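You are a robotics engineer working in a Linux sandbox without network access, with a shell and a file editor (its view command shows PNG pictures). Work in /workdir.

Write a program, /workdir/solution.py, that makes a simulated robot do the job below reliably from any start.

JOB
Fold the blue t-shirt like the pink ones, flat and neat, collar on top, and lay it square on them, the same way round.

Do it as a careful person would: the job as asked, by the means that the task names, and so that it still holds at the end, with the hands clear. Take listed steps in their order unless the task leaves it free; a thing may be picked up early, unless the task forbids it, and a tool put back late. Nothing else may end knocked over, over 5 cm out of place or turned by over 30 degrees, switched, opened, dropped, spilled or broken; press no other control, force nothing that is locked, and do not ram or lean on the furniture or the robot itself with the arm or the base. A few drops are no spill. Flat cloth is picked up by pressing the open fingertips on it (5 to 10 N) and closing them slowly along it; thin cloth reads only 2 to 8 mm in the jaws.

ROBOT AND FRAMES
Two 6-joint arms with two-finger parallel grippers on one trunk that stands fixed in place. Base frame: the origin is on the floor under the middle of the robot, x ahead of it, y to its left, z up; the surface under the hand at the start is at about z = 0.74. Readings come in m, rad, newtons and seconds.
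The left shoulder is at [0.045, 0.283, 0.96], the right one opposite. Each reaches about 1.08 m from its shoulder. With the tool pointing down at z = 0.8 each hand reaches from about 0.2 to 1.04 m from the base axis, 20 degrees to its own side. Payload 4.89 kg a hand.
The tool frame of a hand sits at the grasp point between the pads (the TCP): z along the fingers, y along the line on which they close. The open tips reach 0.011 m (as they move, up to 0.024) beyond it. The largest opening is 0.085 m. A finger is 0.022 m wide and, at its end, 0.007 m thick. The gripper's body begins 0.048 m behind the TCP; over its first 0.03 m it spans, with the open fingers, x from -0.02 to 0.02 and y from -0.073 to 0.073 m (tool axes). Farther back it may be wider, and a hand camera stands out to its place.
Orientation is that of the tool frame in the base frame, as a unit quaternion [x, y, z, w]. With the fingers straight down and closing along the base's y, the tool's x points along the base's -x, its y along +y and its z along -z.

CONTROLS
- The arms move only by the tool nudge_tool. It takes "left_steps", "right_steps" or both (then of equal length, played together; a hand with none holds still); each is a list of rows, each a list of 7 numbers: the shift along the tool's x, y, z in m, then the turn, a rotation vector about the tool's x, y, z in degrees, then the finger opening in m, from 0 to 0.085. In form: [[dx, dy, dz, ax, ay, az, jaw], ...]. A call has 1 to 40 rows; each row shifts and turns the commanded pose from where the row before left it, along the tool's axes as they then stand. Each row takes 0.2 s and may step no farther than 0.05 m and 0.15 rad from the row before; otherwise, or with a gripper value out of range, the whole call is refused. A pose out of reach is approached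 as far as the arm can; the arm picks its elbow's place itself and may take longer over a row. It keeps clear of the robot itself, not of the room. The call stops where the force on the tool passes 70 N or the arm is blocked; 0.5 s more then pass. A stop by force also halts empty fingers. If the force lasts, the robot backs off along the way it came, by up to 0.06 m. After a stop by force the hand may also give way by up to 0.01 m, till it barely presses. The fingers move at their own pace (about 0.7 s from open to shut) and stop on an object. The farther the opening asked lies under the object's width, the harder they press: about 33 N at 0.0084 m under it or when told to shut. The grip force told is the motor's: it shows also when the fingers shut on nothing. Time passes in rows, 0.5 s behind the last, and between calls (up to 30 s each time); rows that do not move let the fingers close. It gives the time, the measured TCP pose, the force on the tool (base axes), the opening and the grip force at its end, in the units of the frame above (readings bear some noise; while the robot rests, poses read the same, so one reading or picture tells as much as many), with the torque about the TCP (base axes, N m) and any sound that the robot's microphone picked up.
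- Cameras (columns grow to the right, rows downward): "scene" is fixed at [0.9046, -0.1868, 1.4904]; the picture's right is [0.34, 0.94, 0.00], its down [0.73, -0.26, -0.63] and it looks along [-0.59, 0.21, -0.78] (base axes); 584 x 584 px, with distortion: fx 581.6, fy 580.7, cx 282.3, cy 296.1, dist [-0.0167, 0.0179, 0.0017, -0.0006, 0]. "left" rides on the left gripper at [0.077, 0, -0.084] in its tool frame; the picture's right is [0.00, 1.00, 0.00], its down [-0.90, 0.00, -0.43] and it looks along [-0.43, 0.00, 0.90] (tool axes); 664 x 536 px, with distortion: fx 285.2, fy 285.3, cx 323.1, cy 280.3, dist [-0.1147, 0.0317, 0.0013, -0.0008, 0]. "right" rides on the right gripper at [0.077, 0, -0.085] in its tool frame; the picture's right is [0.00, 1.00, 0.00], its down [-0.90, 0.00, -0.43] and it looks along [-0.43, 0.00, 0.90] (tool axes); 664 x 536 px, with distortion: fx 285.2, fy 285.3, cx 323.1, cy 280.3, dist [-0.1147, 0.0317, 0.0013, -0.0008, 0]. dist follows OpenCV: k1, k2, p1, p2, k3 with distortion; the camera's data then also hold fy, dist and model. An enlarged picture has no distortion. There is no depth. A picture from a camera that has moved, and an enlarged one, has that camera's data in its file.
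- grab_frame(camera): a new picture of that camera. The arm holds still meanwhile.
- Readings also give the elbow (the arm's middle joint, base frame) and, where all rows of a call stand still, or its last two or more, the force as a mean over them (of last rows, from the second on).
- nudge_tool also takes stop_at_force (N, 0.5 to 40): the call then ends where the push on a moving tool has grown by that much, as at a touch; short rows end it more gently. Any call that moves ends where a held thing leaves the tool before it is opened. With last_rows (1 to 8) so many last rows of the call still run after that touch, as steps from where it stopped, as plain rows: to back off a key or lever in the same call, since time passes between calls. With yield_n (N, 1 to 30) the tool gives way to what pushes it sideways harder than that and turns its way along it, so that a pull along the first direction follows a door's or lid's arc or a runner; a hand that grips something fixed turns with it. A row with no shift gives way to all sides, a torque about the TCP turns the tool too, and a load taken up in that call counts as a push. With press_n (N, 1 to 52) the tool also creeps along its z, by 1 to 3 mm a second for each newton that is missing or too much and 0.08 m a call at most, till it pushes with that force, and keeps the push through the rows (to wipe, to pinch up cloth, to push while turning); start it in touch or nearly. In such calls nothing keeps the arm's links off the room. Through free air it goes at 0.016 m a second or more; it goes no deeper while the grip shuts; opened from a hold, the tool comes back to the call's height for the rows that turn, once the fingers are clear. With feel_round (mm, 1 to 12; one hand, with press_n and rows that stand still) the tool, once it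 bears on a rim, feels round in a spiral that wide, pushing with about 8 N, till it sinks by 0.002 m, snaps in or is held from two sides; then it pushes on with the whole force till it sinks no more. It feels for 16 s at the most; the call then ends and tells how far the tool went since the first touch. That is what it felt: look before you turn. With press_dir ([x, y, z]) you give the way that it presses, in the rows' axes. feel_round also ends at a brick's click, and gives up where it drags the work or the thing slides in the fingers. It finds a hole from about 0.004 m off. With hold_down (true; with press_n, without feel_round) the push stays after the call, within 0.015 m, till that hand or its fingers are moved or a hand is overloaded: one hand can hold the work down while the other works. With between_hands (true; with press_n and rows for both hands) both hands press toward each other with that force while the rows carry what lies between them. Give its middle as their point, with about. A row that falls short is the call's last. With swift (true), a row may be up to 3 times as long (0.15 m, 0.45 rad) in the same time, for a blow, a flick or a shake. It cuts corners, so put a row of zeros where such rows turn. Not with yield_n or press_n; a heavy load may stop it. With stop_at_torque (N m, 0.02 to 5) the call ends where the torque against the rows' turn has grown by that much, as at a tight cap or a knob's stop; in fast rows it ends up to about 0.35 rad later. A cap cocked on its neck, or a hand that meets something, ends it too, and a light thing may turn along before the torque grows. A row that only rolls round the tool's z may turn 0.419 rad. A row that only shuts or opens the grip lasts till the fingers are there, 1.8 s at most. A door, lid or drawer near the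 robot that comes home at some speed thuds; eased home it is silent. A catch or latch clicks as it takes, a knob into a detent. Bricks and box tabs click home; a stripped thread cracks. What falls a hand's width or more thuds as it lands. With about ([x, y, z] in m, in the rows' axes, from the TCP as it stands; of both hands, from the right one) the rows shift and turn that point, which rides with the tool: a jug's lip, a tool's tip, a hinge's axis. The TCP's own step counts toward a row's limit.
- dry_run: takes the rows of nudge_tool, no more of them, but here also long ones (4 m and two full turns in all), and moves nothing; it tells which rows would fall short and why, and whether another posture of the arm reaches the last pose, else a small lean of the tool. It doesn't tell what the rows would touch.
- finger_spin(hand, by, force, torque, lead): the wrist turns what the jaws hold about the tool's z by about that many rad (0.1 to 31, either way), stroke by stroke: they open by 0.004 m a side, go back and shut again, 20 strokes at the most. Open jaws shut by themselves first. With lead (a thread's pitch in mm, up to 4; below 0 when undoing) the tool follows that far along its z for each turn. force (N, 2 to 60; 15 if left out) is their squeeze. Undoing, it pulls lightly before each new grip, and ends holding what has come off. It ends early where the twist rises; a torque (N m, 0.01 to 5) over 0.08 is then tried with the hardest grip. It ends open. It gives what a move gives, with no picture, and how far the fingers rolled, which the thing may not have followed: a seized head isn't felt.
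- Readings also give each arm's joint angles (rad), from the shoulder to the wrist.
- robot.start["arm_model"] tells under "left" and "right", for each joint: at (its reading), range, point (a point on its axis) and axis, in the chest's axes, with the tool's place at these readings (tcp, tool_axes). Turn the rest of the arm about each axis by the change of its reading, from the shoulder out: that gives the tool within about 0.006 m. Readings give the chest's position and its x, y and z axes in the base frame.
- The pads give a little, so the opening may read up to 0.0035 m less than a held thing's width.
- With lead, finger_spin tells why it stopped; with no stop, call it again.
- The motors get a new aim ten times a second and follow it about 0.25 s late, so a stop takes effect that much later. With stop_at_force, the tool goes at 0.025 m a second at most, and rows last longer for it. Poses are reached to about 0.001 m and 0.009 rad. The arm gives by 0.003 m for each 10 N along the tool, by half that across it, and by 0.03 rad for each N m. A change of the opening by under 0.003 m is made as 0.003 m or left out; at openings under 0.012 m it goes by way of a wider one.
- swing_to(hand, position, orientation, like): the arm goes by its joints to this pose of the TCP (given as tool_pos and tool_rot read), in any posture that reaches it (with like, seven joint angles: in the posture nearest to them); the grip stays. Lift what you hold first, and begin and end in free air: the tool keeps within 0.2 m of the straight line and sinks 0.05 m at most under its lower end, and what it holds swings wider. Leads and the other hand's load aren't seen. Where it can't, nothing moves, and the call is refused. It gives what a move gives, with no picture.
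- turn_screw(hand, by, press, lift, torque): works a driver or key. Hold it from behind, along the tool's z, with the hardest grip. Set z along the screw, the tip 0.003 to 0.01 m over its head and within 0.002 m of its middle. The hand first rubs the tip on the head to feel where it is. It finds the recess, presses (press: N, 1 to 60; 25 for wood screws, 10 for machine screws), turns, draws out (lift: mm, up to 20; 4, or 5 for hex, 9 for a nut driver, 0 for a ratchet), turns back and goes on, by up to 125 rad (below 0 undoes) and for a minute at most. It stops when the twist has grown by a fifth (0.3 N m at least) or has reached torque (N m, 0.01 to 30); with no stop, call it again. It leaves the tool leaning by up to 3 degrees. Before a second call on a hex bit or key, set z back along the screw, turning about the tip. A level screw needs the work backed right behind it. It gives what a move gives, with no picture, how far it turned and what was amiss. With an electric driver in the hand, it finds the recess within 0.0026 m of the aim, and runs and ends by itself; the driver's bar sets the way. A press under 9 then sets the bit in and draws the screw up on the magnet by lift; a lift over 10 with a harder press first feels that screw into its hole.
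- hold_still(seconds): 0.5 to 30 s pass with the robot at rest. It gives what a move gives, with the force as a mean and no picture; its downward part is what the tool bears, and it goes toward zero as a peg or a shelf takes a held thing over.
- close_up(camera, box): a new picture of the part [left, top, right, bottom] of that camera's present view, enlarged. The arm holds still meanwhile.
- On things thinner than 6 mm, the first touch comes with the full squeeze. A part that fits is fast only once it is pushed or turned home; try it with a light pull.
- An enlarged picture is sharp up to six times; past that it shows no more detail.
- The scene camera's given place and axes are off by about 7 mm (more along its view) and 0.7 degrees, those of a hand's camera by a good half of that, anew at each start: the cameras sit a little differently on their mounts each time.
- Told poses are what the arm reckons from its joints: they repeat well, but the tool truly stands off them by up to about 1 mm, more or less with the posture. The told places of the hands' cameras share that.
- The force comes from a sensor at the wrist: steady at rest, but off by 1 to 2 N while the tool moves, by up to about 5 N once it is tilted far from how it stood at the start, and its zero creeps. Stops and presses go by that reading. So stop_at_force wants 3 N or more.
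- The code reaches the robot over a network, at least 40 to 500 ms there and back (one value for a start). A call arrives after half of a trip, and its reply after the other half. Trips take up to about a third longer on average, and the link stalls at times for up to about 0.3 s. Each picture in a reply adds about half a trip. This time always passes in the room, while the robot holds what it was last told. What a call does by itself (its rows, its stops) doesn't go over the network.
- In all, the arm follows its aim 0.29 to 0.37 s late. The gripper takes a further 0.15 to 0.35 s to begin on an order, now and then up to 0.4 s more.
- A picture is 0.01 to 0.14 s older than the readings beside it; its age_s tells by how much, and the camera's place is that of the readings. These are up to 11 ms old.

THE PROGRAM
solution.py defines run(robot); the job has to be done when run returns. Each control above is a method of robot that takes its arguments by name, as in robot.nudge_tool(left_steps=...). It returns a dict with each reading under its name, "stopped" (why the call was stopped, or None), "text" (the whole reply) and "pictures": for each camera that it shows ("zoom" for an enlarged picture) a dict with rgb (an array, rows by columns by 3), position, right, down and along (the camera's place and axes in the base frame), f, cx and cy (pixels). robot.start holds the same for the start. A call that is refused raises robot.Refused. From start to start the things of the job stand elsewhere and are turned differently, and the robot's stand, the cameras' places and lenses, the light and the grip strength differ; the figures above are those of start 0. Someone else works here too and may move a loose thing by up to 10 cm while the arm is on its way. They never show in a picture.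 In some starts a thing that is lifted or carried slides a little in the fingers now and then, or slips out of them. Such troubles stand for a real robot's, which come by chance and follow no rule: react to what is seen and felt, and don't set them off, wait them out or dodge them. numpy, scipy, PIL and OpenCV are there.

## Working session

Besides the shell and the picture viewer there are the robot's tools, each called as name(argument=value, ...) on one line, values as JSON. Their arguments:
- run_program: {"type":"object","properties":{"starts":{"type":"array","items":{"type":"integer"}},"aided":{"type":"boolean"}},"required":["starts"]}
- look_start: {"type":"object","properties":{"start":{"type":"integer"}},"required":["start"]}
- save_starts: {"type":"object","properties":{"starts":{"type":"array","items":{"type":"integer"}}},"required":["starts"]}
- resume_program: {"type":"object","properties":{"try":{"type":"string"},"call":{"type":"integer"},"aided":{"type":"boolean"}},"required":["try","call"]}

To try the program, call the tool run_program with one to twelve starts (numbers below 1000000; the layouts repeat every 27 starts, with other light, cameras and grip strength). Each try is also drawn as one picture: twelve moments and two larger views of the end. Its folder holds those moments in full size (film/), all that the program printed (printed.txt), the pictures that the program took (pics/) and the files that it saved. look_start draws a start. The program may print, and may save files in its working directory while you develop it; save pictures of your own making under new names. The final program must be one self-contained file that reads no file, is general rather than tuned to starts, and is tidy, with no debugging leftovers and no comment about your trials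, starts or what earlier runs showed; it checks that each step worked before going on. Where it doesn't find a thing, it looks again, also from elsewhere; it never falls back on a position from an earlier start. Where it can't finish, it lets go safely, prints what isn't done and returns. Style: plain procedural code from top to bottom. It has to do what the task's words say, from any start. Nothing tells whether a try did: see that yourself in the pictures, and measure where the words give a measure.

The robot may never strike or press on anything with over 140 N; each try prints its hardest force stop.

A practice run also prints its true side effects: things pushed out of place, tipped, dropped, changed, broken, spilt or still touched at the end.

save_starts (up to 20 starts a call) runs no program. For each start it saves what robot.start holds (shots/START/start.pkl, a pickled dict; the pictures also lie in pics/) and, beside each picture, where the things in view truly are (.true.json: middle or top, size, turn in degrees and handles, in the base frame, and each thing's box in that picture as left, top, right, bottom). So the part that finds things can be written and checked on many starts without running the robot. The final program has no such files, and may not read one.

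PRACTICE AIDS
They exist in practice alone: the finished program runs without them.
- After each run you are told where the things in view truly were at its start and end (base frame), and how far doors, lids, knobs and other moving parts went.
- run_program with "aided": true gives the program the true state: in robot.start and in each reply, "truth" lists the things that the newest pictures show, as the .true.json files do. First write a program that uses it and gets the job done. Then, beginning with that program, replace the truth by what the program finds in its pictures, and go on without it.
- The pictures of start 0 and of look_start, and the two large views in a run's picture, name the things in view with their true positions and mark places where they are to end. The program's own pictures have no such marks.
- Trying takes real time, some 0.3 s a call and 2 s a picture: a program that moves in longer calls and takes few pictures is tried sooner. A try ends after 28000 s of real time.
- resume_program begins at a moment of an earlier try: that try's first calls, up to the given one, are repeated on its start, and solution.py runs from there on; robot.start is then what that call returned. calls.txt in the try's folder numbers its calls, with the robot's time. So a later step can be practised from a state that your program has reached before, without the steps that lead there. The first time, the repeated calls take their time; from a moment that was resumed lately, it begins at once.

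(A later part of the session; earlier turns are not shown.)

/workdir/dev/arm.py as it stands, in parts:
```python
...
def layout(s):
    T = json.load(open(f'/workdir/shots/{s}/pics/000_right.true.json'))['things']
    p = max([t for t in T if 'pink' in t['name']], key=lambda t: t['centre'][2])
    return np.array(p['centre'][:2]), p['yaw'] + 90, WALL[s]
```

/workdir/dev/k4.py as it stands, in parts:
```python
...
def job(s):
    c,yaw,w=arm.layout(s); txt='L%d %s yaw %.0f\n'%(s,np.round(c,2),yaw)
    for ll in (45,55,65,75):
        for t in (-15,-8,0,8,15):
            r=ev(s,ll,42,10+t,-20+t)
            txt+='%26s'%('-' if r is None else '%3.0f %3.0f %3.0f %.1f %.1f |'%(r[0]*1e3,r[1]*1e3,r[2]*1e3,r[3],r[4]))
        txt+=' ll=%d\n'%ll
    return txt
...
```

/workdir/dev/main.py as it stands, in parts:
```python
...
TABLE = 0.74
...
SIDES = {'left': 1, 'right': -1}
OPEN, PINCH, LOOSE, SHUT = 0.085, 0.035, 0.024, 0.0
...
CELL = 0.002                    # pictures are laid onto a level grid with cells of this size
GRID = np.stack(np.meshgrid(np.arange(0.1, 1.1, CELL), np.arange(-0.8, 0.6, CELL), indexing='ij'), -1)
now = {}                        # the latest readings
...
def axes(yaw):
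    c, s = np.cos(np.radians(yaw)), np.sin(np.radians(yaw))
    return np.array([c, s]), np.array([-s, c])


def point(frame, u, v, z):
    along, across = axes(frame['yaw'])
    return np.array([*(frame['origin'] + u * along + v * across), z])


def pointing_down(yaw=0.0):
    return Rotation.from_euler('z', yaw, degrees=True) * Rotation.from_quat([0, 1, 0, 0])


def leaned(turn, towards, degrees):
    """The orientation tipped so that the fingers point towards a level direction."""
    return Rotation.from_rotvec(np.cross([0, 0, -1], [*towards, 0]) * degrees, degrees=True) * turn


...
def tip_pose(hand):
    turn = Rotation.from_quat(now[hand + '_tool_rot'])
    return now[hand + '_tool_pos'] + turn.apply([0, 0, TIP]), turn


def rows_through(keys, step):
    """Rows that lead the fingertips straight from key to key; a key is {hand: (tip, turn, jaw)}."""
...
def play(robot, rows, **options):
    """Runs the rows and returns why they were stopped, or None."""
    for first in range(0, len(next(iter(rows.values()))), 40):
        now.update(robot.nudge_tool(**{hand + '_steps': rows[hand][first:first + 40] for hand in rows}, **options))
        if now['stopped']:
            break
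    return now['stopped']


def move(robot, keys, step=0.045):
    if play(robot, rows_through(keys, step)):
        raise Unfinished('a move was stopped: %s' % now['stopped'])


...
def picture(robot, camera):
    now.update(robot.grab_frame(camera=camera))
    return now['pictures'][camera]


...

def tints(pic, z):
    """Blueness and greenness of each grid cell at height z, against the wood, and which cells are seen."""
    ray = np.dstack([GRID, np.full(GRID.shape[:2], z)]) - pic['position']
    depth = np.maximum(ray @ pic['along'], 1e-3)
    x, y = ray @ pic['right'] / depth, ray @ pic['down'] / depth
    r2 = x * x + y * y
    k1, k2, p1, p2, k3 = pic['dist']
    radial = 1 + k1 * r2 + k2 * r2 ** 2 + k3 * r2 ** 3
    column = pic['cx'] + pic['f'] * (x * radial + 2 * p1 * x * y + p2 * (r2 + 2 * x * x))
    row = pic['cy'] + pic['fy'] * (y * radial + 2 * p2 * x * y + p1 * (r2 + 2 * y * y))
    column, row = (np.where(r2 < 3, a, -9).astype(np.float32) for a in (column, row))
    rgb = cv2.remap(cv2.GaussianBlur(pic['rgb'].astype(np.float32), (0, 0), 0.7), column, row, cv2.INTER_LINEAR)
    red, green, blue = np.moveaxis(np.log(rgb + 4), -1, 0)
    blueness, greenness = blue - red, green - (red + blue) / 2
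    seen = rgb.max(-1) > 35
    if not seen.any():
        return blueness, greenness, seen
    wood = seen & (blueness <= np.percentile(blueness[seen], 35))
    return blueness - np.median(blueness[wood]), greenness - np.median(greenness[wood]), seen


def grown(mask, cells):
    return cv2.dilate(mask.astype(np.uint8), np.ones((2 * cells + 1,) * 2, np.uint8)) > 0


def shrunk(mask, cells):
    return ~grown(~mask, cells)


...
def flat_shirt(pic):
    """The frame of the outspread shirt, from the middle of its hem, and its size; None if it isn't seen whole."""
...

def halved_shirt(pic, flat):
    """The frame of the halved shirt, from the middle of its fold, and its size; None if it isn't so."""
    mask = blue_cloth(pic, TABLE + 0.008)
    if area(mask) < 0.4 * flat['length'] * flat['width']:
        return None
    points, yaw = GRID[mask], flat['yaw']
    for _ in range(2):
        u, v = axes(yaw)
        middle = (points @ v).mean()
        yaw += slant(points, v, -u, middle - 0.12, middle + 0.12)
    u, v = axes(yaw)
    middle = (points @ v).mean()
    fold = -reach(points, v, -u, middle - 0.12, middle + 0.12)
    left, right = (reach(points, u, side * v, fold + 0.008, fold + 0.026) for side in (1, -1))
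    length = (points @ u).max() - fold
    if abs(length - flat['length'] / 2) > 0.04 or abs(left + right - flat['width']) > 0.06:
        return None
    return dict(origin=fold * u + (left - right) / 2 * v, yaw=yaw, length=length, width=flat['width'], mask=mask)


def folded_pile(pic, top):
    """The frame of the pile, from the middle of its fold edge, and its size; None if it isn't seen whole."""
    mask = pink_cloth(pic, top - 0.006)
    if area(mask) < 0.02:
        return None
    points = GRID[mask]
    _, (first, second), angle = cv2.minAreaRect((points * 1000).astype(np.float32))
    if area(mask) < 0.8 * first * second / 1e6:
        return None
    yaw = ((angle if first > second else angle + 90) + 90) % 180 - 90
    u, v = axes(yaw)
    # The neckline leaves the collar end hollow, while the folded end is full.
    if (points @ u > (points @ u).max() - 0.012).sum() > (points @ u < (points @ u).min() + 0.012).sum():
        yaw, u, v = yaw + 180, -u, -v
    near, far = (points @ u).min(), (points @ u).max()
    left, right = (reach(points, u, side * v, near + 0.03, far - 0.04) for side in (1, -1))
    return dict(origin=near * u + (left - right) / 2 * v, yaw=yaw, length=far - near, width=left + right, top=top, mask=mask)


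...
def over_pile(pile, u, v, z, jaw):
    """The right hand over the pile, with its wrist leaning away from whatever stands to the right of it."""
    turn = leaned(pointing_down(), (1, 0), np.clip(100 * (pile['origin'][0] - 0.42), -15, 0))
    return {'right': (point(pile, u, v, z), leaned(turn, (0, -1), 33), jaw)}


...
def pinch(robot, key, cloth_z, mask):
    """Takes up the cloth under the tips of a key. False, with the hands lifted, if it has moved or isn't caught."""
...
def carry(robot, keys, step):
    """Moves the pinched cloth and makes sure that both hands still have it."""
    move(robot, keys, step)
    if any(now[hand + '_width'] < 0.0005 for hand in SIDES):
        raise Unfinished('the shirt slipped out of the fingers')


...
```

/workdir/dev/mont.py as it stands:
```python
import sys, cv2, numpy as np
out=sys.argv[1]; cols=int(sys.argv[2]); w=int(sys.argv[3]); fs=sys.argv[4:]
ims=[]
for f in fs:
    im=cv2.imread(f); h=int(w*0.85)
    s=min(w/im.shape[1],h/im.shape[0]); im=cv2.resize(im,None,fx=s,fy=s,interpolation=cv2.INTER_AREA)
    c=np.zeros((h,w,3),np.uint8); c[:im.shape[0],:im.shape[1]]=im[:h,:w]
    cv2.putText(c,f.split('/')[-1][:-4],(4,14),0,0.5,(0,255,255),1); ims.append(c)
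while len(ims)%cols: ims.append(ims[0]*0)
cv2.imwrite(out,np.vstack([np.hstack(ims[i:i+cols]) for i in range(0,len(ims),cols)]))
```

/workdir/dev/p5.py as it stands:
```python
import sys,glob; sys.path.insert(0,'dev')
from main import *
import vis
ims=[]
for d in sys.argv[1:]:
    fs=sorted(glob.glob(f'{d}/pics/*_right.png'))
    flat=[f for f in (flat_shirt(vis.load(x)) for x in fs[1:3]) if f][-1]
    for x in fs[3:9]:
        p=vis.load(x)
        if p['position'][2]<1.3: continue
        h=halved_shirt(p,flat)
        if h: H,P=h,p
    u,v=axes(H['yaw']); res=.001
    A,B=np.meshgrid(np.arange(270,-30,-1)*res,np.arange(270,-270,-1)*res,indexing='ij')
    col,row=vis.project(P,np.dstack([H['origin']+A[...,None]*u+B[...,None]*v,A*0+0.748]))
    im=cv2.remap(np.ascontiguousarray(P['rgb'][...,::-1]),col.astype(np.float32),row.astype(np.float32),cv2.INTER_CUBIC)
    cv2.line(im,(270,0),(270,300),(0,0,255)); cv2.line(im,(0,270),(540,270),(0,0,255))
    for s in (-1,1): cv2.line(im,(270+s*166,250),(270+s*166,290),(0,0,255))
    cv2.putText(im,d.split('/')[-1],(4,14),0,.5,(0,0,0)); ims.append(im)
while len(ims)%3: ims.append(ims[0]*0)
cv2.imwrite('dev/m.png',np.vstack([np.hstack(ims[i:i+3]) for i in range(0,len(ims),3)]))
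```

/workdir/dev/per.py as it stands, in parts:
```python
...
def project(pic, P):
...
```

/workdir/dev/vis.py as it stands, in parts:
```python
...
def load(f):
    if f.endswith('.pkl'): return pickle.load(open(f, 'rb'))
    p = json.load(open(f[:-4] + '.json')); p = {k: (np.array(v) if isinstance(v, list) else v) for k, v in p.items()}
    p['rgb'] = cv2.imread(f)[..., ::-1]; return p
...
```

View /workdir/dev/m2.png

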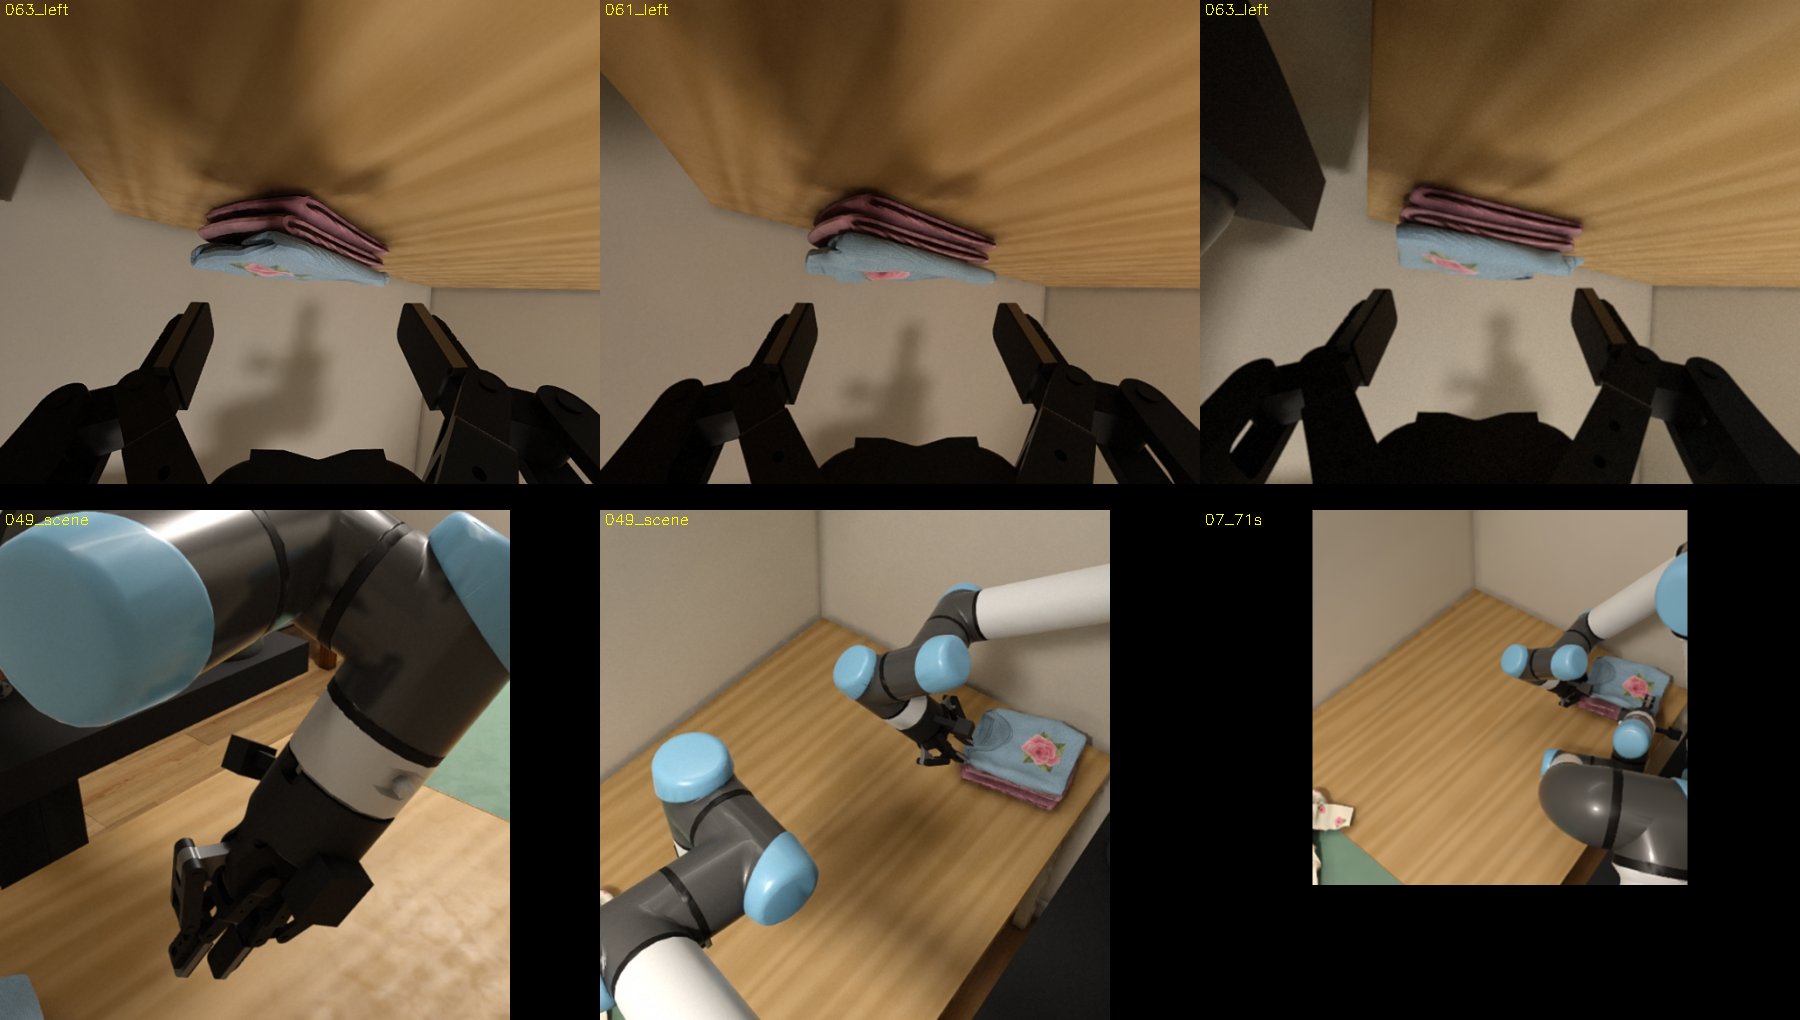

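```bash
cd /workdir; cat > dev/x0.py <<'E'


# ---- experiment helpers
def T(tag, pile):
    b = [t for t in now.get('truth') or [] if t['name'].startswith('blue')]
    if b:
        u, v = axes(pile['yaw']); t = b[0]
        P = np.array(t['own_corners'] + [t['neck']]) - [*pile['c'], 0.782]
        print('  T', tag, ' '.join('%s(%d,%d,%d)' % (n, 1e3 * q[:2] @ u, 1e3 * q[:2] @ v, 1e3 * q[2]) for n, q in zip(('hL', 'hR', 'sR', 'sL', 'neck'), P)), 'top %d' % (1e3 * (t['top_z'] - 0.782)))
def top_view(robot, pile, tag):
    move(robot, [over_pile(pile, 0.13, -0.04, 0.99, OPEN)]); picture(robot, 'right'); T(tag, pile)
def side_view(robot, pile):
    c = pile['c']
    move(robot, [{'right': ([*(c + [0.08, 0.05]), 1.12], tip_pose('right')[1], OPEN)}])
    move(robot, [{'left': ([*(c + [-0.2, 0.04]), 0.83], leaned(pointing_down(-40), axes(-40)[0], 50), OPEN)}])
    picture(robot, 'left')
P77 = dict(origin=np.array([0.514, -0.431]), yaw=-4.8, length=0.217, width=0.179, top=0.783, c=np.array([0.625, -0.439]))
P54 = dict(origin=np.array([0.475, -0.355]), yaw=-20.4, length=0.217, width=0.18, top=0.783, c=np.array([0.577, -0.392]))
E
cat > dev/x1.py <<'E'
def run(robot):
    now.update(robot.start); pile = P77
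    top_view(robot, pile, 'before')
    for group in ([(0.13, -0.08), (0.075, -0.08), (0.02, -0.08)], [(0.18, -0.08), (0.05, -0.05), (0.02, -0.02)]):
        for u, v in group:
            above = over_pile(pile, u, v, pile['top'] + 0.06, SHUT)
            move(robot, [above])
            play(robot, rows_through([over_pile(pile, u, v, pile['top'] + 0.002, SHUT)], 0.015), stop_at_force=8)
            print(u, v, now['right_force'], round(tip_pose('right')[0][2] - 0.782, 3))
            move(robot, [above], 0.03)
        top_view(robot, pile, 'after')
    side_view(robot, pile)
E
cat > dev/tops.py <<'E'
import sys,glob,cv2,numpy as np
sys.path.insert(0,'dev'); import vis, arm
ims=[]
for f in sys.argv[1:]:
    s=int(f.split('start')[1].split('/')[0]); c,yaw,_=arm.layout(s%27); p=vis.load(f)
    if 'right' in f:
        a=np.radians(yaw); u=np.array([np.cos(a),np.sin(a)]); v=np.array([-u[1],u[0]])
        res=0.0008; A,B=np.meshgrid(np.arange(190,-190,-1)*res,np.arange(175,-175,-1)*res,indexing='ij')
        col,row=vis.project(p,np.dstack([c+A[...,None]*u+B[...,None]*v,A*0+0.797]))
        im=cv2.remap(np.ascontiguousarray(p['rgb'][...,::-1]),col.astype(np.float32),row.astype(np.float32),cv2.INTER_CUBIC)
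        for x,y in ((-1,-1),(1,-1),(-1,1),(1,1)): cv2.drawMarker(im,(round(175+x*.0945/res),round(190+y*.1145/res)),(0,0,255),0,9)
    else:
        col,row=vis.project(p,np.array([*c,0.79])); im=cv2.getRectSubPix(np.ascontiguousarray(p['rgb'][...,::-1]),(350,380),(float(col),float(row)))[::-1,::-1].copy()
    cv2.putText(im,f.split('/')[1][:3]+' '+f.split('/')[-1],(4,14),0,.5,(0,0,0)); ims.append(im)
n=min(len(ims),5 if len(ims)%4 else 4)
while len(ims)%n: ims.append(ims[0]*0)
cv2.imwrite('dev/m.png',np.vstack([np.hstack(ims[i:i+n]) for i in range(0,len(ims),n)]))
E
cat dev/main.py dev/x0.py dev/x1.py > solution.py
```

```text
(no output)
```

resume_program(try="runs/019_start77", call=37, aided=true)

```text
start 77: the program ran to its end; ended at 114 s after 27 calls; force stops 0; side effects: none; picture: runs/020_start77/film.png
truly, at the start (base frame, m): blue t-shirt middle [0.665, -0.038, 0.742], its own corners (two of the hem, then the upper outer ends) [[0.412, 0.094, 0.742], [0.46, -0.236, 0.742], [0.814, -0.271, 0.743], [0.743, 0.228, 0.743]], the middle of its top edge [0.866, -0.009, 0.742], 100% lying open; folded pink t-shirt middle [0.625, -0.439, 0.771], turned -95.0 degrees; folded pink t-shirt middle [0.635, -0.44, 0.75], turned -97.0 degrees; floral cloth middle [0.894, 0.425, 0.766], its own corners [[0.937, 0.38, 0.74], [0.847, 0.286, 0.758], [0.762, 0.505, 0.74], [0.909, 0.607, 0.74]], 29% lying open
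truly, at the end (base frame, m): blue t-shirt middle [0.615, -0.442, 0.793], its own corners (two of the hem, then the upper outer ends) [[0.731, -0.435, 0.783], [0.701, -0.469, 0.783], [0.63, -0.416, 0.783], [0.618, -0.49, 0.791]], the middle of its top edge [0.728, -0.435, 0.79], 28% lying open; folded pink t-shirt middle [0.625, -0.439, 0.771], turned -95.0 degrees; folded pink t-shirt middle [0.635, -0.44, 0.75], turned -97.0 degrees
  T before hL(105,12,1) hR(77,-23,1) sR(2,23,1) sL(-3,-51,9) neck(102,12,8) top 49
0.13 -0.08 [-1.1, 0.1, 2.8] 0.01
0.075 -0.08 [-1.8, -0.3, 2.7] 0.011
0.02 -0.08 [-1.1, 0.0, 3.0] 0.009
  T after hL(105,12,1) hR(78,-23,1) sR(2,23,1) sL(-2,-51,9) neck(102,12,8) top 39
0.18 -0.08 [-1.5, -0.3, 2.2] 0.009
0.05 -0.05 [-1.9, 0.0, 2.9] 0.008
0.02 -0.02 [-1.7, -0.2, 6.3] 0.006
  T after hL(105,12,1) hR(78,-23,1) sR(3,23,1) sL(-2,-51,9) neck(102,12,8) top 37
```

```bash
cd /workdir; python3 dev/tops.py $(ls runs/020_start77/pics/*.png | grep -v 000_)
```

```text
(no output)
```

View /workdir/dev/m.png

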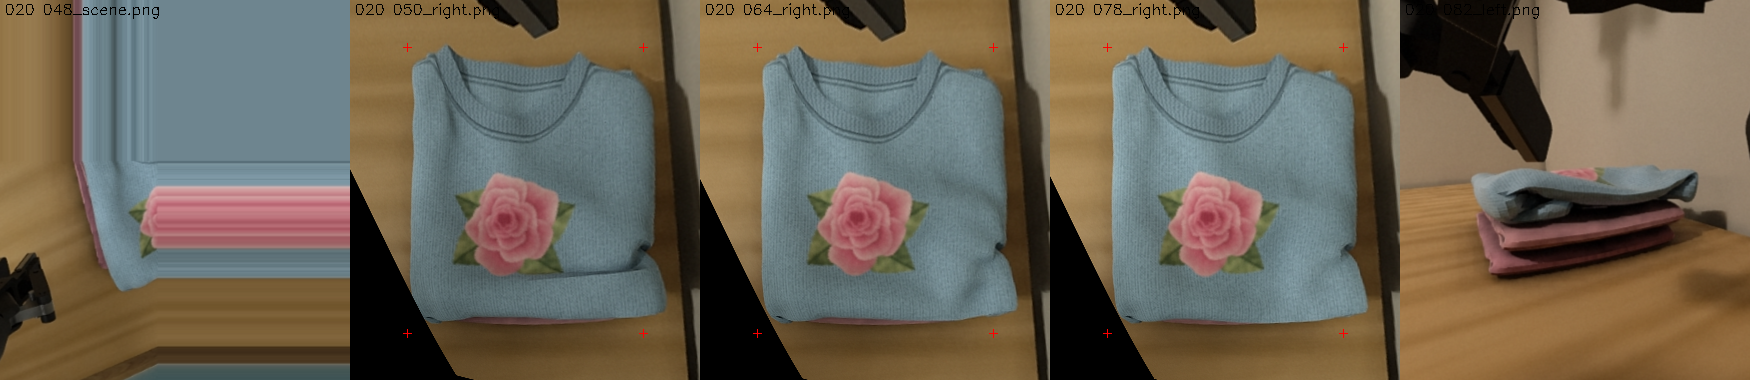

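```bash
cd /workdir
sed -i 's/for ll in (45,55,65,75):/for ll in (55,63):/; s/for t in (-15,-8,0,8,15):/for t in (-10,-5,0,5,10):/; s/10+t,-20+t/5+t,-14+t/' dev/k4.py; OMP_NUM_THREADS=1 python3 dev/k4.py
```

```text
L0 [ 0.58 -0.39] yaw -21
      59  69  25 0.9 0.9 |      59  67  37 0.9 1.0 |      58  65  48 1.0 1.1 |      57  63  58 1.1 1.2 |      56  61  67 1.1 1.2 | ll=55
      66  68  25 0.9 0.9 |      65  67  37 1.0 1.0 |      63  65  48 1.1 1.1 |      62  63  58 1.1 1.2 |      60  61  67 1.2 1.2 | ll=63
L2 [ 0.58 -0.49] yaw -7
                         -      59  59  91 0.2 1.2 |      58  58  96 0.4 1.3 |      57  55  96 0.5 1.4 |      56  51  96 0.5 1.5 | ll=55
      66  60  82 0.2 1.1 |      65  59  91 0.4 1.2 |      63  58  96 0.5 1.3 |      62  55  96 0.6 1.4 |      60  51  96 0.6 1.5 | ll=63
L4 [ 0.5 -0.4] yaw -5
      59  62  68 1.0 1.3 |      59  61  75 1.1 1.4 |      58  59  80 1.1 1.5 |      57  59  85 1.1 1.6 |      56  58  88 1.2 1.7 | ll=55
      66  62  68 1.1 1.3 |      65  61  75 1.1 1.4 |      63  59  80 1.2 1.5 |      62  59  85 1.2 1.6 |      60  57  88 1.2 1.7 | ll=63
L9 [ 0.45 -0.4 ] yaw 1
      59  60  80 1.1 1.6 |      59  59  85 1.2 1.6 |      58  58  88 1.2 1.7 |      57  55  91 1.2 1.8 |      56  51  91 1.2 1.9 | ll=55
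      66  60  80 1.2 1.6 |      65  58  85 1.2 1.6 |      63  57  88 1.2 1.7 |      62  55  91 1.2 1.8 |      60  51  92 1.2 1.9 | ll=63
L12 [ 0.5  -0.47] yaw 8
      59  49  55 0.6 1.6 |      59  44  55 0.6 1.7 |      57  41  55 0.7 1.8 |      50  39  55 0.7 1.8 |      43  38  54 0.7 1.9 | ll=55
      66  49  56 0.7 1.6 |      65  44  56 0.7 1.7 |      63  41  56 0.7 1.8 |      62  39  56 0.7 1.8 |      60  38  55 0.7 1.9 | ll=63
L15 [ 0.62 -0.4 ] yaw 11
      59  57  88 0.6 1.1 |      59  53  88 0.7 1.2 |      58  49  88 0.7 1.3 |      57  45  88 0.8 1.4 |      55  43  87 0.8 1.5 | ll=55
      66  57  89 0.7 1.1 |      65  53  89 0.8 1.2 |      63  49  89 0.8 1.3 |      62  45  88 0.8 1.4 |      60  43  88 0.8 1.5 | ll=63
L17 [ 0.52 -0.38] yaw 31
      35  33  73 0.9 1.7 |      28  31  72 0.9 1.8 |      21  31  72 0.9 1.8 |      15  32  71 0.8 1.9 |       8  36  62 0.8 2.0 | ll=55
      66  33  74 1.0 1.7 |      65  31  73 0.9 1.8 |      58  31  73 0.9 1.8 |      50  32  72 0.9 1.9 |      42  36  67 0.8 2.0 | ll=63
L22 [ 0.47 -0.36] yaw -8
      59  65  81 1.3 1.4 |      59  63  89 1.3 1.4 |      58  62  95 1.3 1.5 |      57  60 100 1.4 1.6 |      56  59 104 1.4 1.7 | ll=55
      66  65  81 1.3 1.4 |      65  63  89 1.4 1.4 |      63  59  95 1.4 1.5 |      62  56 100 1.4 1.6 |      60  53 104 1.4 1.7 | ll=63
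L23 [ 0.62 -0.44] yaw -5
      59  61  28 0.3 0.9 |      59  60  36 0.5 1.0 |      58  59  42 0.6 1.1 |      57  58  47 0.6 1.2 |      55  55  47 0.7 1.3 | ll=55
      66  61  28 0.5 0.9 |      65  60  36 0.6 1.0 |      63  59  42 0.7 1.1 |      62  58  47 0.7 1.2 |      60  55  47 0.8 1.3 | ll=63
L25 [ 0.37 -0.53] yaw 12
      27  28  55 0.4 2.1 |      19  27  55 0.4 2.1 |      10  28  54 0.4 2.2 |       2  32  54 0.3 2.3 |     -11  36  54 0.3 2.3 | ll=55
      64  28  56 0.5 2.1 |      52  27  56 0.5 2.1 |      32  28  55 0.5 2.2 |      11  32  55 0.5 2.3 |      -8  36  55 0.4 2.3 | ll=63
L26 [ 0.51 -0.53] yaw -6
                         -                         -      58  49  57 0.2 1.6 |      57  45  57 0.3 1.7 |      56  43  57 0.4 1.8 | ll=55
                         -      65  53  56 0.2 1.6 |      63  49  57 0.4 1.6 |      62  45  57 0.4 1.7 |      60  43  57 0.5 1.8 | ll=63
```

```bash
cd /workdir; python3 - <<'E'
s=open('dev/main.py').read()
old=s[s.index('def tints'):s.index('def grown')]
new='''def colours_at(pic, places, z):
    """The picture's colours at an array of level places at height z; black where it doesn't show them."""
    ray = np.dstack([places, np.full(places.shape[:2], z)]) - pic['position']
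    depth = np.maximum(ray @ pic['along'], 1e-3)
    x, y = ray @ pic['right'] / depth, ray @ pic['down'] / depth
    r2 = x * x + y * y
    k1, k2, p1, p2, k3 = pic['dist']
    radial = 1 + k1 * r2 + k2 * r2 ** 2 + k3 * r2 ** 3
    column = pic['cx'] + pic['f'] * (x * radial + 2 * p1 * x * y + p2 * (r2 + 2 * x * x))
    row = pic['cy'] + pic['fy'] * (y * radial + 2 * p2 * x * y + p1 * (r2 + 2 * y * y))
    column, row = (np.where(r2 < 3, a, -9).astype(np.float32) for a in (column, row))
    return cv2.remap(cv2.GaussianBlur(pic['rgb'].astype(np.float32), (0, 0), 0.7), column, row, cv2.INTER_LINEAR)


def tints(pic, z):
    """Blueness and greenness of each grid cell at height z, against the wood, and which cells are seen."""
    rgb = colours_at(pic, GRID, z)
    red, green, blue = np.moveaxis(np.log(rgb + 4), -1, 0)
    blueness, greenness = blue - red, green - (red + blue) / 2
    seen = rgb.max(-1) > 35
    if not seen.any():
        return blueness, greenness, seen
    wood = seen & (blueness <= np.percentile(blueness[seen], 35))
    return blueness - np.median(blueness[wood]), greenness - np.median(greenness[wood]), seen


'''
s=s.replace(old,new)
s=s.replace('''def halved_shirt(''','''def collar_offset(pic, frame, u, z):
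    """How far to the left of a frame's middle line the collar lies, from the symmetry of its seams around u."""
    along, across = axes(frame['yaw'])
    us, vs = np.meshgrid(u + np.arange(-25, 26) / 1000, np.arange(-95, 96) / 1000, indexing='ij')
    grey = np.log(colours_at(pic, frame['origin'] + us[..., None] * along + vs[..., None] * across, z).sum(-1) + 4)
    seams = cv2.GaussianBlur(grey, (0, 0), 1.5) - cv2.GaussianBlur(grey, (0, 0), 5)
    strips = {shift: seams[:, 25 + shift:166 + shift] for shift in range(-25, 26)}
    return max(strips, key=lambda shift: (strips[shift] * strips[shift][:, ::-1]).sum()) / 1000


def halved_shirt(''')
old=s[s.index("    return dict(origin=fold * u + (left - right) / 2 * v, yaw=yaw"):s.index('def folded_pile')]
new='''    shirt = dict(origin=fold * u + (left - right) / 2 * v, yaw=yaw, length=length, width=flat['width'], mask=mask)
    collar = length - 0.06
    shirt['yaw'] += np.degrees(collar_offset(pic, shirt, collar, TABLE + 0.008) / collar)
    return shirt


'''
s=s.replace(old,new)
open('dev/main.py','w').write(s)
E
python3 dev/p5.py runs/019_*
```

```text
(no output)
```

View /workdir/dev/m.png

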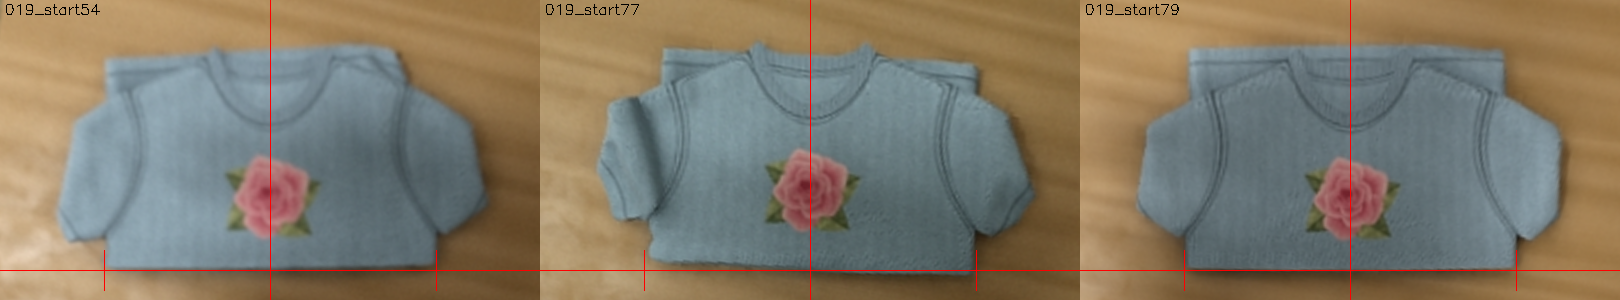

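```bash
cd /workdir; python3 - <<'E'
s=open('dev/main.py').read()
s=s.replace('''    collar = length - 0.06
    shirt['yaw'] += np.degrees(collar_offset(pic, shirt, collar, TABLE + 0.008) / collar)
''','''    shirt['origin'] += collar_offset(pic, shirt, length - 0.06, TABLE + 0.008) * v
''')
open('dev/main.py','w').write(s)
E
cat >> dev/x0.py <<'E'
def K(fr, v, z, ll, lr, sp, jaw=SHUT, U=(0.022, 0.178), dz=0, dv=0):
    al, ac = axes(fr['yaw'])
    return {h: (point(fr, u, v + dv * s, z + dz * s), leaned(leaned(pointing_down(fr['yaw']), al, a), -ac, l), jaw) for (h, s), u, a, l in zip(SIDES.items(), U, sp, (ll, lr))}
def W(): return '%.1f/%.1f F %s %s' % (1e3 * now['left_width'], 1e3 * now['right_width'], now['left_force'], now['right_force'])
def pats(robot, pile, spots, z=0.008):
    for u, v in spots:
        above = over_pile(pile, u, v, pile['top'] + 0.06, SHUT)
        move(robot, [above]); move(robot, [over_pile(pile, u, v, pile['top'] + z, SHUT), above], 0.015)
def release(robot, pile, edge, sp, U=(0.022, 0.178)):
    top = pile['top']
    move(robot, [K(pile, edge + v, top + z, 55, l, sp, LOOSE, U) for v, z, l in [(-0.012, 0.022, 40), (-0.012, 0.022, 40), (0.033, 0.057, 40), (0.1, 0.15, 30)]], 0.02)
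    tip, turn = tip_pose('left')
    move(robot, [{'left': (tip + [0, 0.15, 0.04], turn, OPEN)}, {'left': ([0.45, 0.2, 1.03], pointing_down(), OPEN)}])
E
cat > dev/x2.py <<'E'
def run(robot):
    now.update(robot.start); pile = P77; top = pile['top']
    shirt = halved_shirt(robot.start['pictures']['right'], dict(yaw=7.6, length=0.444, width=0.331)); print(shirt['origin'], shirt['yaw'])
    edge = 0.0925; hang = edge + 0.1655; sp = (10, -9)
    pinch(robot, K(shirt, edge, TABLE, 0, 0, sp), TABLE + 0.008, None); print(W())
    carry(robot, [K(shirt, edge - 0.01, TABLE + 0.03, 0, 0, sp), K(shirt, edge - 0.16, TABLE + 0.2, 35, 10, sp), K(pile, edge + 0.1, top + hang + 0.085, 50, 20, sp)], 0.028); print(W())
    picture(robot, 'right'); picture(robot, 'left')
    for v, z in [(edge - 0.047, hang - 0.053), (0.012 - edge, hang - 0.043), (0.017 - edge, 2 * edge - 0.044), (0, edge - 0.012)]:
        carry(robot, [K(pile, v, top + z, 63, 42, sp)], 0.02)
    carry(robot, [K(pile, edge - 0.012, top + 0.022, 55, 40, sp)], 0.02)
    release(robot, pile, edge, sp)
    top_view(robot, pile, 'laid')
    pats(robot, pile, [(0.1, -0.07), (0.025, -0.07)])
    top_view(robot, pile, 'patted')
    side_view(robot, pile)
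E
cat dev/main.py dev/x0.py dev/x2.py > solution.py
```

```text
(no output)
```

resume_program(try="runs/019_start77", call=20, aided=true)

```text
start 77: the program ran to its end; ended at 87 s after 27 calls; force stops 0; side effects: none; picture: runs/021_start77/film.png
truly, at the start (base frame, m): blue t-shirt middle [0.665, -0.038, 0.742], its own corners (two of the hem, then the upper outer ends) [[0.412, 0.094, 0.742], [0.46, -0.236, 0.742], [0.814, -0.271, 0.743], [0.743, 0.228, 0.743]], the middle of its top edge [0.866, -0.009, 0.742], 100% lying open; folded pink t-shirt middle [0.625, -0.439, 0.771], turned -95.0 degrees; folded pink t-shirt middle [0.635, -0.44, 0.75], turned -97.0 degrees; floral cloth middle [0.894, 0.425, 0.766], its own corners [[0.937, 0.38, 0.74], [0.847, 0.286, 0.758], [0.762, 0.505, 0.74], [0.909, 0.607, 0.74]], 29% lying open
truly, at the end (base frame, m): blue t-shirt middle [0.619, -0.439, 0.793], its own corners (two of the hem, then the upper outer ends) [[0.734, -0.419, 0.783], [0.716, -0.46, 0.783], [0.661, -0.394, 0.783], [0.628, -0.488, 0.792]], the middle of its top edge [0.73, -0.442, 0.794], 27% lying open; folded pink t-shirt middle [0.625, -0.439, 0.771], turned -95.0 degrees; folded pink t-shirt middle [0.635, -0.44, 0.75], turned -97.0 degrees
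[ 0.45322215 -0.0388743 ] 7.49092394682144
3.5/6.4 F [-1.2, 0.3, 7.3] [0.4, 0.4, 6.3]
3.2/6.1 F [0.3, 0.2, -1.9] [-0.6, 0.2, -1.3]
  T laid hL(106,29,1) hR(92,-13,1) sR(32,47,1) sL(8,-48,10) neck(104,6,12) top 38
  T patted hL(106,29,1) hR(92,-13,1) sR(32,47,1) sL(7,-48,10) neck(104,5,12) top 34
```

```bash
cd /workdir; python3 dev/tops.py $(ls runs/021_start77/pics/*.png | tail -3); cp dev/m.png dev/m3.png; python3 dev/mont.py dev/m2.png 3 550 $(ls runs/021_start77/pics/*.png | tail -5 | head -2) dev/m3.png
```

```text
(no output)
```

View /workdir/dev/m.png

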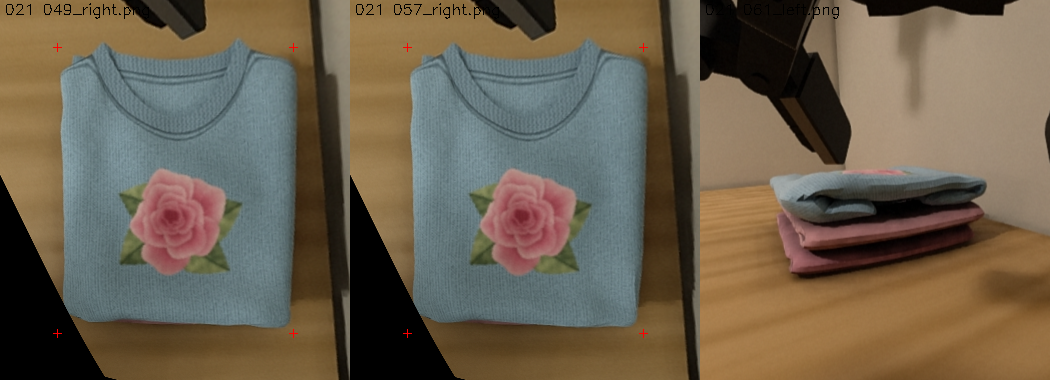

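```bash
cd /workdir; cat runs/021_start77/calls.txt | tr '\n' ';' | sed 's/ s / /g; s/nudge_tool/n/g; s/grab_frame/G/g'
cat >> dev/x0.py <<'E'
def stereo(robot, pile, tag):
    R = leaned(pointing_down(), (0, -1), 25)
    for u in (0.2, 0.1):
        move(robot, [{'right': (point(pile, u, -0.02, 0.95), R, OPEN)}]); picture(robot, 'right')
    T(tag, pile)
def firm(robot, pile, spots, force, jaw=SHUT):
    for u, v in spots:
        above = over_pile(pile, u, v, pile['top'] + 0.06, jaw)
        move(robot, [above]); move(robot, [over_pile(pile, u, v, pile['top'] + 0.012, jaw)], 0.015)
        play(robot, {'right': [[0, 0, 0, 0, 0, 0, jaw]] * 4}, press_n=force, press_dir=[*map(float, tip_pose('right')[1].inv().apply([0, 0, -1]))])
        print(u, v, now['right_force'], round(tip_pose('right')[0][2] - 0.782, 4), now['stopped'])
        move(robot, [above], 0.03)
E
cat > dev/x3.py <<'E'
def run(robot):
    now.update(robot.start); pile = P77
    stereo(robot, pile, 'laid')
    firm(robot, pile, [(0.015, -0.075)], 15)
    stereo(robot, pile, 'right')
    firm(robot, pile, [(0.015, 0.075), (0.015, 0)], 15)
    stereo(robot, pile, 'left')
    side_view(robot, pile)
E
cat > dev/hm.py <<'E'
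import sys,glob,cv2,numpy as np
sys.path.insert(0,'dev'); import vis, arm
from main import colours_at
def heights(fa,fb):
    s=int(fa.split('start')[1].split('/')[0]); c,yaw,_=arm.layout(s%27)
    a=np.radians(yaw); u=np.array([np.cos(a),np.sin(a)]); v=np.array([-u[1],u[0]])
    A,B=np.meshgrid(np.arange(130,-130,-1)*.001,np.arange(115,-115,-1)*.001,indexing='ij'); P=c+A[...,None]*u+B[...,None]*v
    pa,pb=vis.load(fa),vis.load(fb); Z=np.arange(0.775,0.845,0.001); S=[]
    def g(p,z):
        x=np.log(colours_at(p,P,z).sum(-1)+4); x=x-cv2.GaussianBlur(x,(0,0),3); return x/np.sqrt(cv2.GaussianBlur(x*x,(0,0),5)+1e-6)
    S=np.array([cv2.GaussianBlur(g(pa,z)*g(pb,z),(0,0),6) for z in Z]); H=(Z[S.argmax(0)]-0.782)*1000
    return cv2.medianBlur(H.astype(np.float32),5),colours_at(pb,P,0.8)
if __name__=='__main__':
    fs=sys.argv[1:]; ims=[]
    for fa,fb in zip(fs[::2],fs[1::2]):
        H,rgb=heights(fa,fb); im=cv2.applyColorMap(np.clip(H*255/45,0,255).astype(np.uint8),cv2.COLORMAP_TURBO); im=cv2.resize(im,None,fx=1.6,fy=1.6)
        for i in range(30,240,25):
            for j in range(35,200,26): cv2.putText(im,'%d'%H[i,j],(int(j*1.6)-8,int(i*1.6)+4),0,.4,(0,0,0))
        ims.append(np.vstack([im,cv2.resize(rgb[...,::-1].astype(np.uint8),None,fx=1.6,fy=1.6)]))
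    cv2.imwrite('dev/m.png',np.hstack(ims))
E
cat dev/main.py dev/x0.py dev/x3.py > solution.py
```

```text
1 2.3 n;2 2.3 G;3 3.3 n;4 3.4 G;5 8.4 n;6 9.4 n;7 10.7 n;8 10.8 G;9 10.9 G;10 14.3 n;11 20.4 n;12 22.9 n;13 26.5 n;14 26.6 G;15 29.7 n;16 34.4 n;17 36.5 n;18 36.5 G;19 39.3 n;20 39.3 G;21 43.0 n;22 44.0 n;23 45.3 n;24 45.4 G;25 45.5 G;26 47.8 n;27 52.5 n;28 52.6 G;29 52.7 G;30 55.6 n;31 57.7 n;32 59.1 n;33 60.8 n;34 62.5 n;35 65.3 n;36 68.4 n;37 71.1 n;38 71.1 G;39 74.1 n;40 76.4 n;41 77.7 n;42 79.9 n;43 81.6 n;44 81.6 G;45 83.2 n;46 86.8 n;47 86.9 G;
```

resume_program(try="runs/021_start77", call=38, aided=true)

```text
start 77: the program ran to its end; ended at 104 s after 27 calls; force stops 0; side effects: none; picture: runs/022_start77/film.png
truly, at the start (base frame, m): blue t-shirt middle [0.665, -0.038, 0.742], its own corners (two of the hem, then the upper outer ends) [[0.412, 0.094, 0.742], [0.46, -0.236, 0.742], [0.814, -0.271, 0.743], [0.743, 0.228, 0.743]], the middle of its top edge [0.866, -0.009, 0.742], 100% lying open; folded pink t-shirt middle [0.625, -0.439, 0.771], turned -95.0 degrees; folded pink t-shirt middle [0.635, -0.44, 0.75], turned -97.0 degrees; floral cloth middle [0.894, 0.425, 0.766], its own corners [[0.937, 0.38, 0.74], [0.847, 0.286, 0.758], [0.762, 0.505, 0.74], [0.909, 0.607, 0.74]], 29% lying open
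truly, at the end (base frame, m): blue t-shirt middle [0.619, -0.438, 0.792], its own corners (two of the hem, then the upper outer ends) [[0.734, -0.418, 0.783], [0.716, -0.459, 0.783], [0.661, -0.393, 0.783], [0.629, -0.488, 0.792]], the middle of its top edge [0.731, -0.44, 0.793], 28% lying open; folded pink t-shirt middle [0.625, -0.439, 0.771], turned -95.0 degrees; folded pink t-shirt middle [0.635, -0.44, 0.75], turned -97.0 degrees
  T laid hL(106,29,1) hR(92,-13,1) sR(32,47,1) sL(8,-48,10) neck(104,6,12) top 38
0.015 -0.075 [-1.5, -1.9, 12.9] 0.0073 None
  T right hL(106,29,1) hR(92,-13,1) sR(32,47,1) sL(8,-48,11) neck(104,5,12) top 34
0.015 0.075 [-2.0, 0.1, 14.4] 0.0055 None
0.015 0 [-4.9, -0.5, 18.0] 0.0046 None
  T left hL(106,30,1) hR(92,-12,1) sR(32,48,1) sL(8,-48,10) neck(105,7,11) top 28
```

```bash
cd /workdir; python3 dev/hm.py $(ls runs/022_start77/pics/*_right.png | tail -6)
```

```text
(no output)
```

View /workdir/dev/m.png

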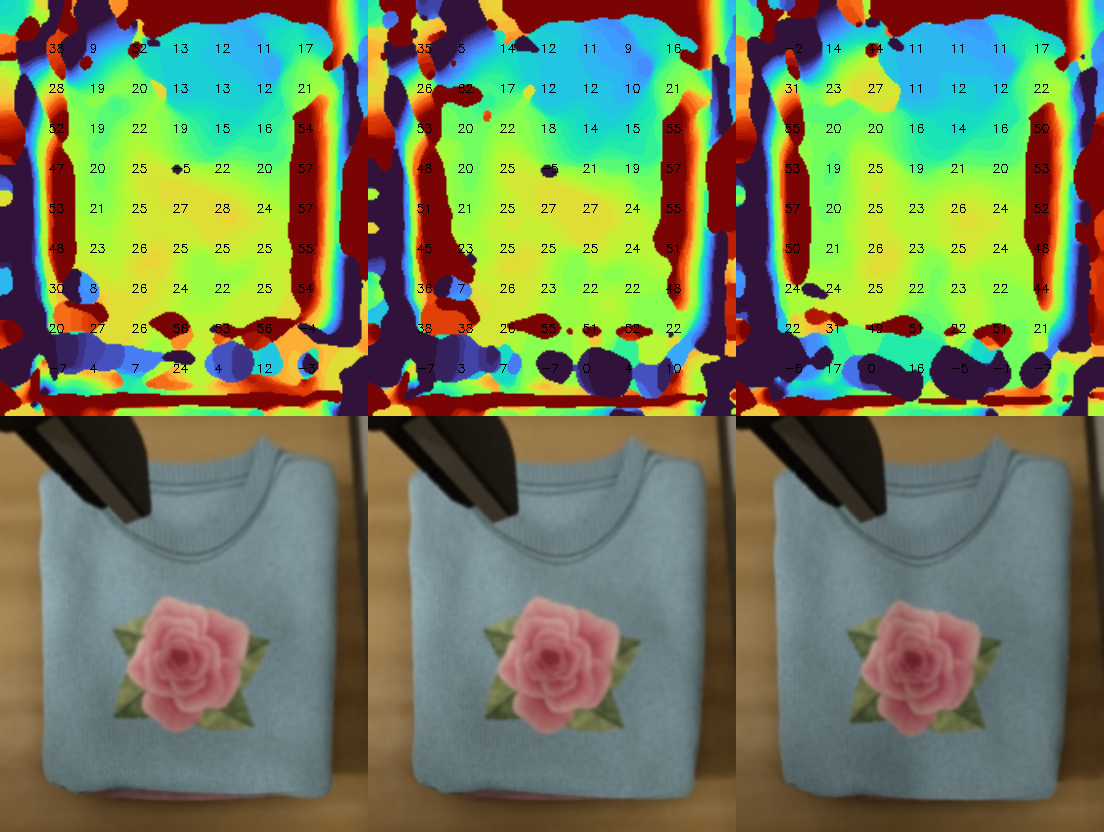

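```bash
cd /workdir
cat > dev/p6.py <<'E'
import sys,glob; sys.path.insert(0,'dev')
from main import *
import vis
def raw(p,z):
    rgb=colours_at(p,GRID,z); L=np.log(rgb+4); return L[...,2]-L[...,0], L[...,1]-(L[...,0]+L[...,2])/2, rgb.max(-1)>35
ims=[]
for d in sys.argv[1:]:
    fs=sorted(f for f in glob.glob(f'{d}/pics/*.png') if 'scene' not in f and '/000' not in f); P=[vis.load(f) for f in fs]
    flat=flat_shirt(P[1]); half=halved_shirt(P[6],flat); pile=folded_pile(P[5],.783)
    row=[]
    for i,th,z in ((2,flat,.744),(3,flat,.744),(7,half,.748),(8,half,.748),(10,pile,.777),(9,pile,.777)):
        p=P[i]; b,g,seen=raw(p,z); m=th['mask']
        near=np.linalg.norm(GRID-p['position'][:2],axis=-1)<(0.22 if i<9 else 0.7)
        q=lambda x:np.round(np.percentile(x,[2,50,98]),2) if len(x) else None
        print(fs[i][-13:],'in',q(b[shrunk(m,6)&seen&near]),'out',q(b[~grown(m,6)&grown(m,20)&seen&near]))
        im=colours_at(p,GRID,z)[...,::-1].astype(np.uint8).copy(); im[~near]//=2
        cs,_=cv2.findContours(m.astype(np.uint8),0,1); cv2.drawContours(im,cs,-1,(0,0,255))
        c=np.round((GRID[m].mean(0)-GRID[0,0])/CELL).astype(int); im=np.pad(im,((200,200),(200,200),(0,0)))[c[0]+50:c[0]+350,c[1]+50:c[1]+350][::-1,::-1]; row.append(im)
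    ims.append(np.hstack(row))
cv2.imwrite('dev/m.png',np.vstack(ims))
E
python3 dev/p6.py runs/019_*
```

```text
/009_left.png in [0.03 0.18 0.21] out [-0.79 -0.68 -0.49]
010_right.png in [-0.1   0.19  0.21] out [-1.06 -0.84 -0.66]
/031_left.png in [-0.6   0.17  0.22] out [-1.09 -0.63  0.16]
032_right.png in [-0.54  0.21  0.23] out [-0.91 -0.54 -0.37]
/038_left.png in [-0.83 -0.48  0.03] out [-1.12 -0.78  0.17]
036_right.png in [-0.68 -0.35  0.22] out [-1.07 -0.71  0.21]
/009_left.png in [0.   0.11 0.16] out [-0.87 -0.75 -0.57]
010_right.png in [-0.09  0.18  0.22] out [-1.06 -0.82 -0.66]
/030_left.png in [-0.61  0.1   0.16] out [-1.17 -0.71 -0.53]
031_right.png in [-0.53  0.21  0.28] out [-0.89 -0.56 -0.35]
/037_left.png in [-0.94 -0.62  0.07] out [-1.21 -0.58  0.08]
036_right.png in [-0.76 -0.42  0.22] out [-1.07 -0.43  0.21]
/009_left.png in [-0.3   0.17  0.21] out [-0.79 -0.65 -0.5 ]
010_right.png in [-0.15  0.17  0.2 ] out [-1.02 -0.78 -0.67]
/031_left.png in [-0.58  0.16  0.21] out [-0.91 -0.61 -0.49]
032_right.png in [-0.58  0.19  0.21] out [-0.88 -0.6  -0.44]
/038_left.png in [-0.74  0.13  0.2 ] out [-1.15 -0.06  0.2 ]
037_right.png in [-0.78 -0.46  0.19] out [-1.08 -0.5   0.19]
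```

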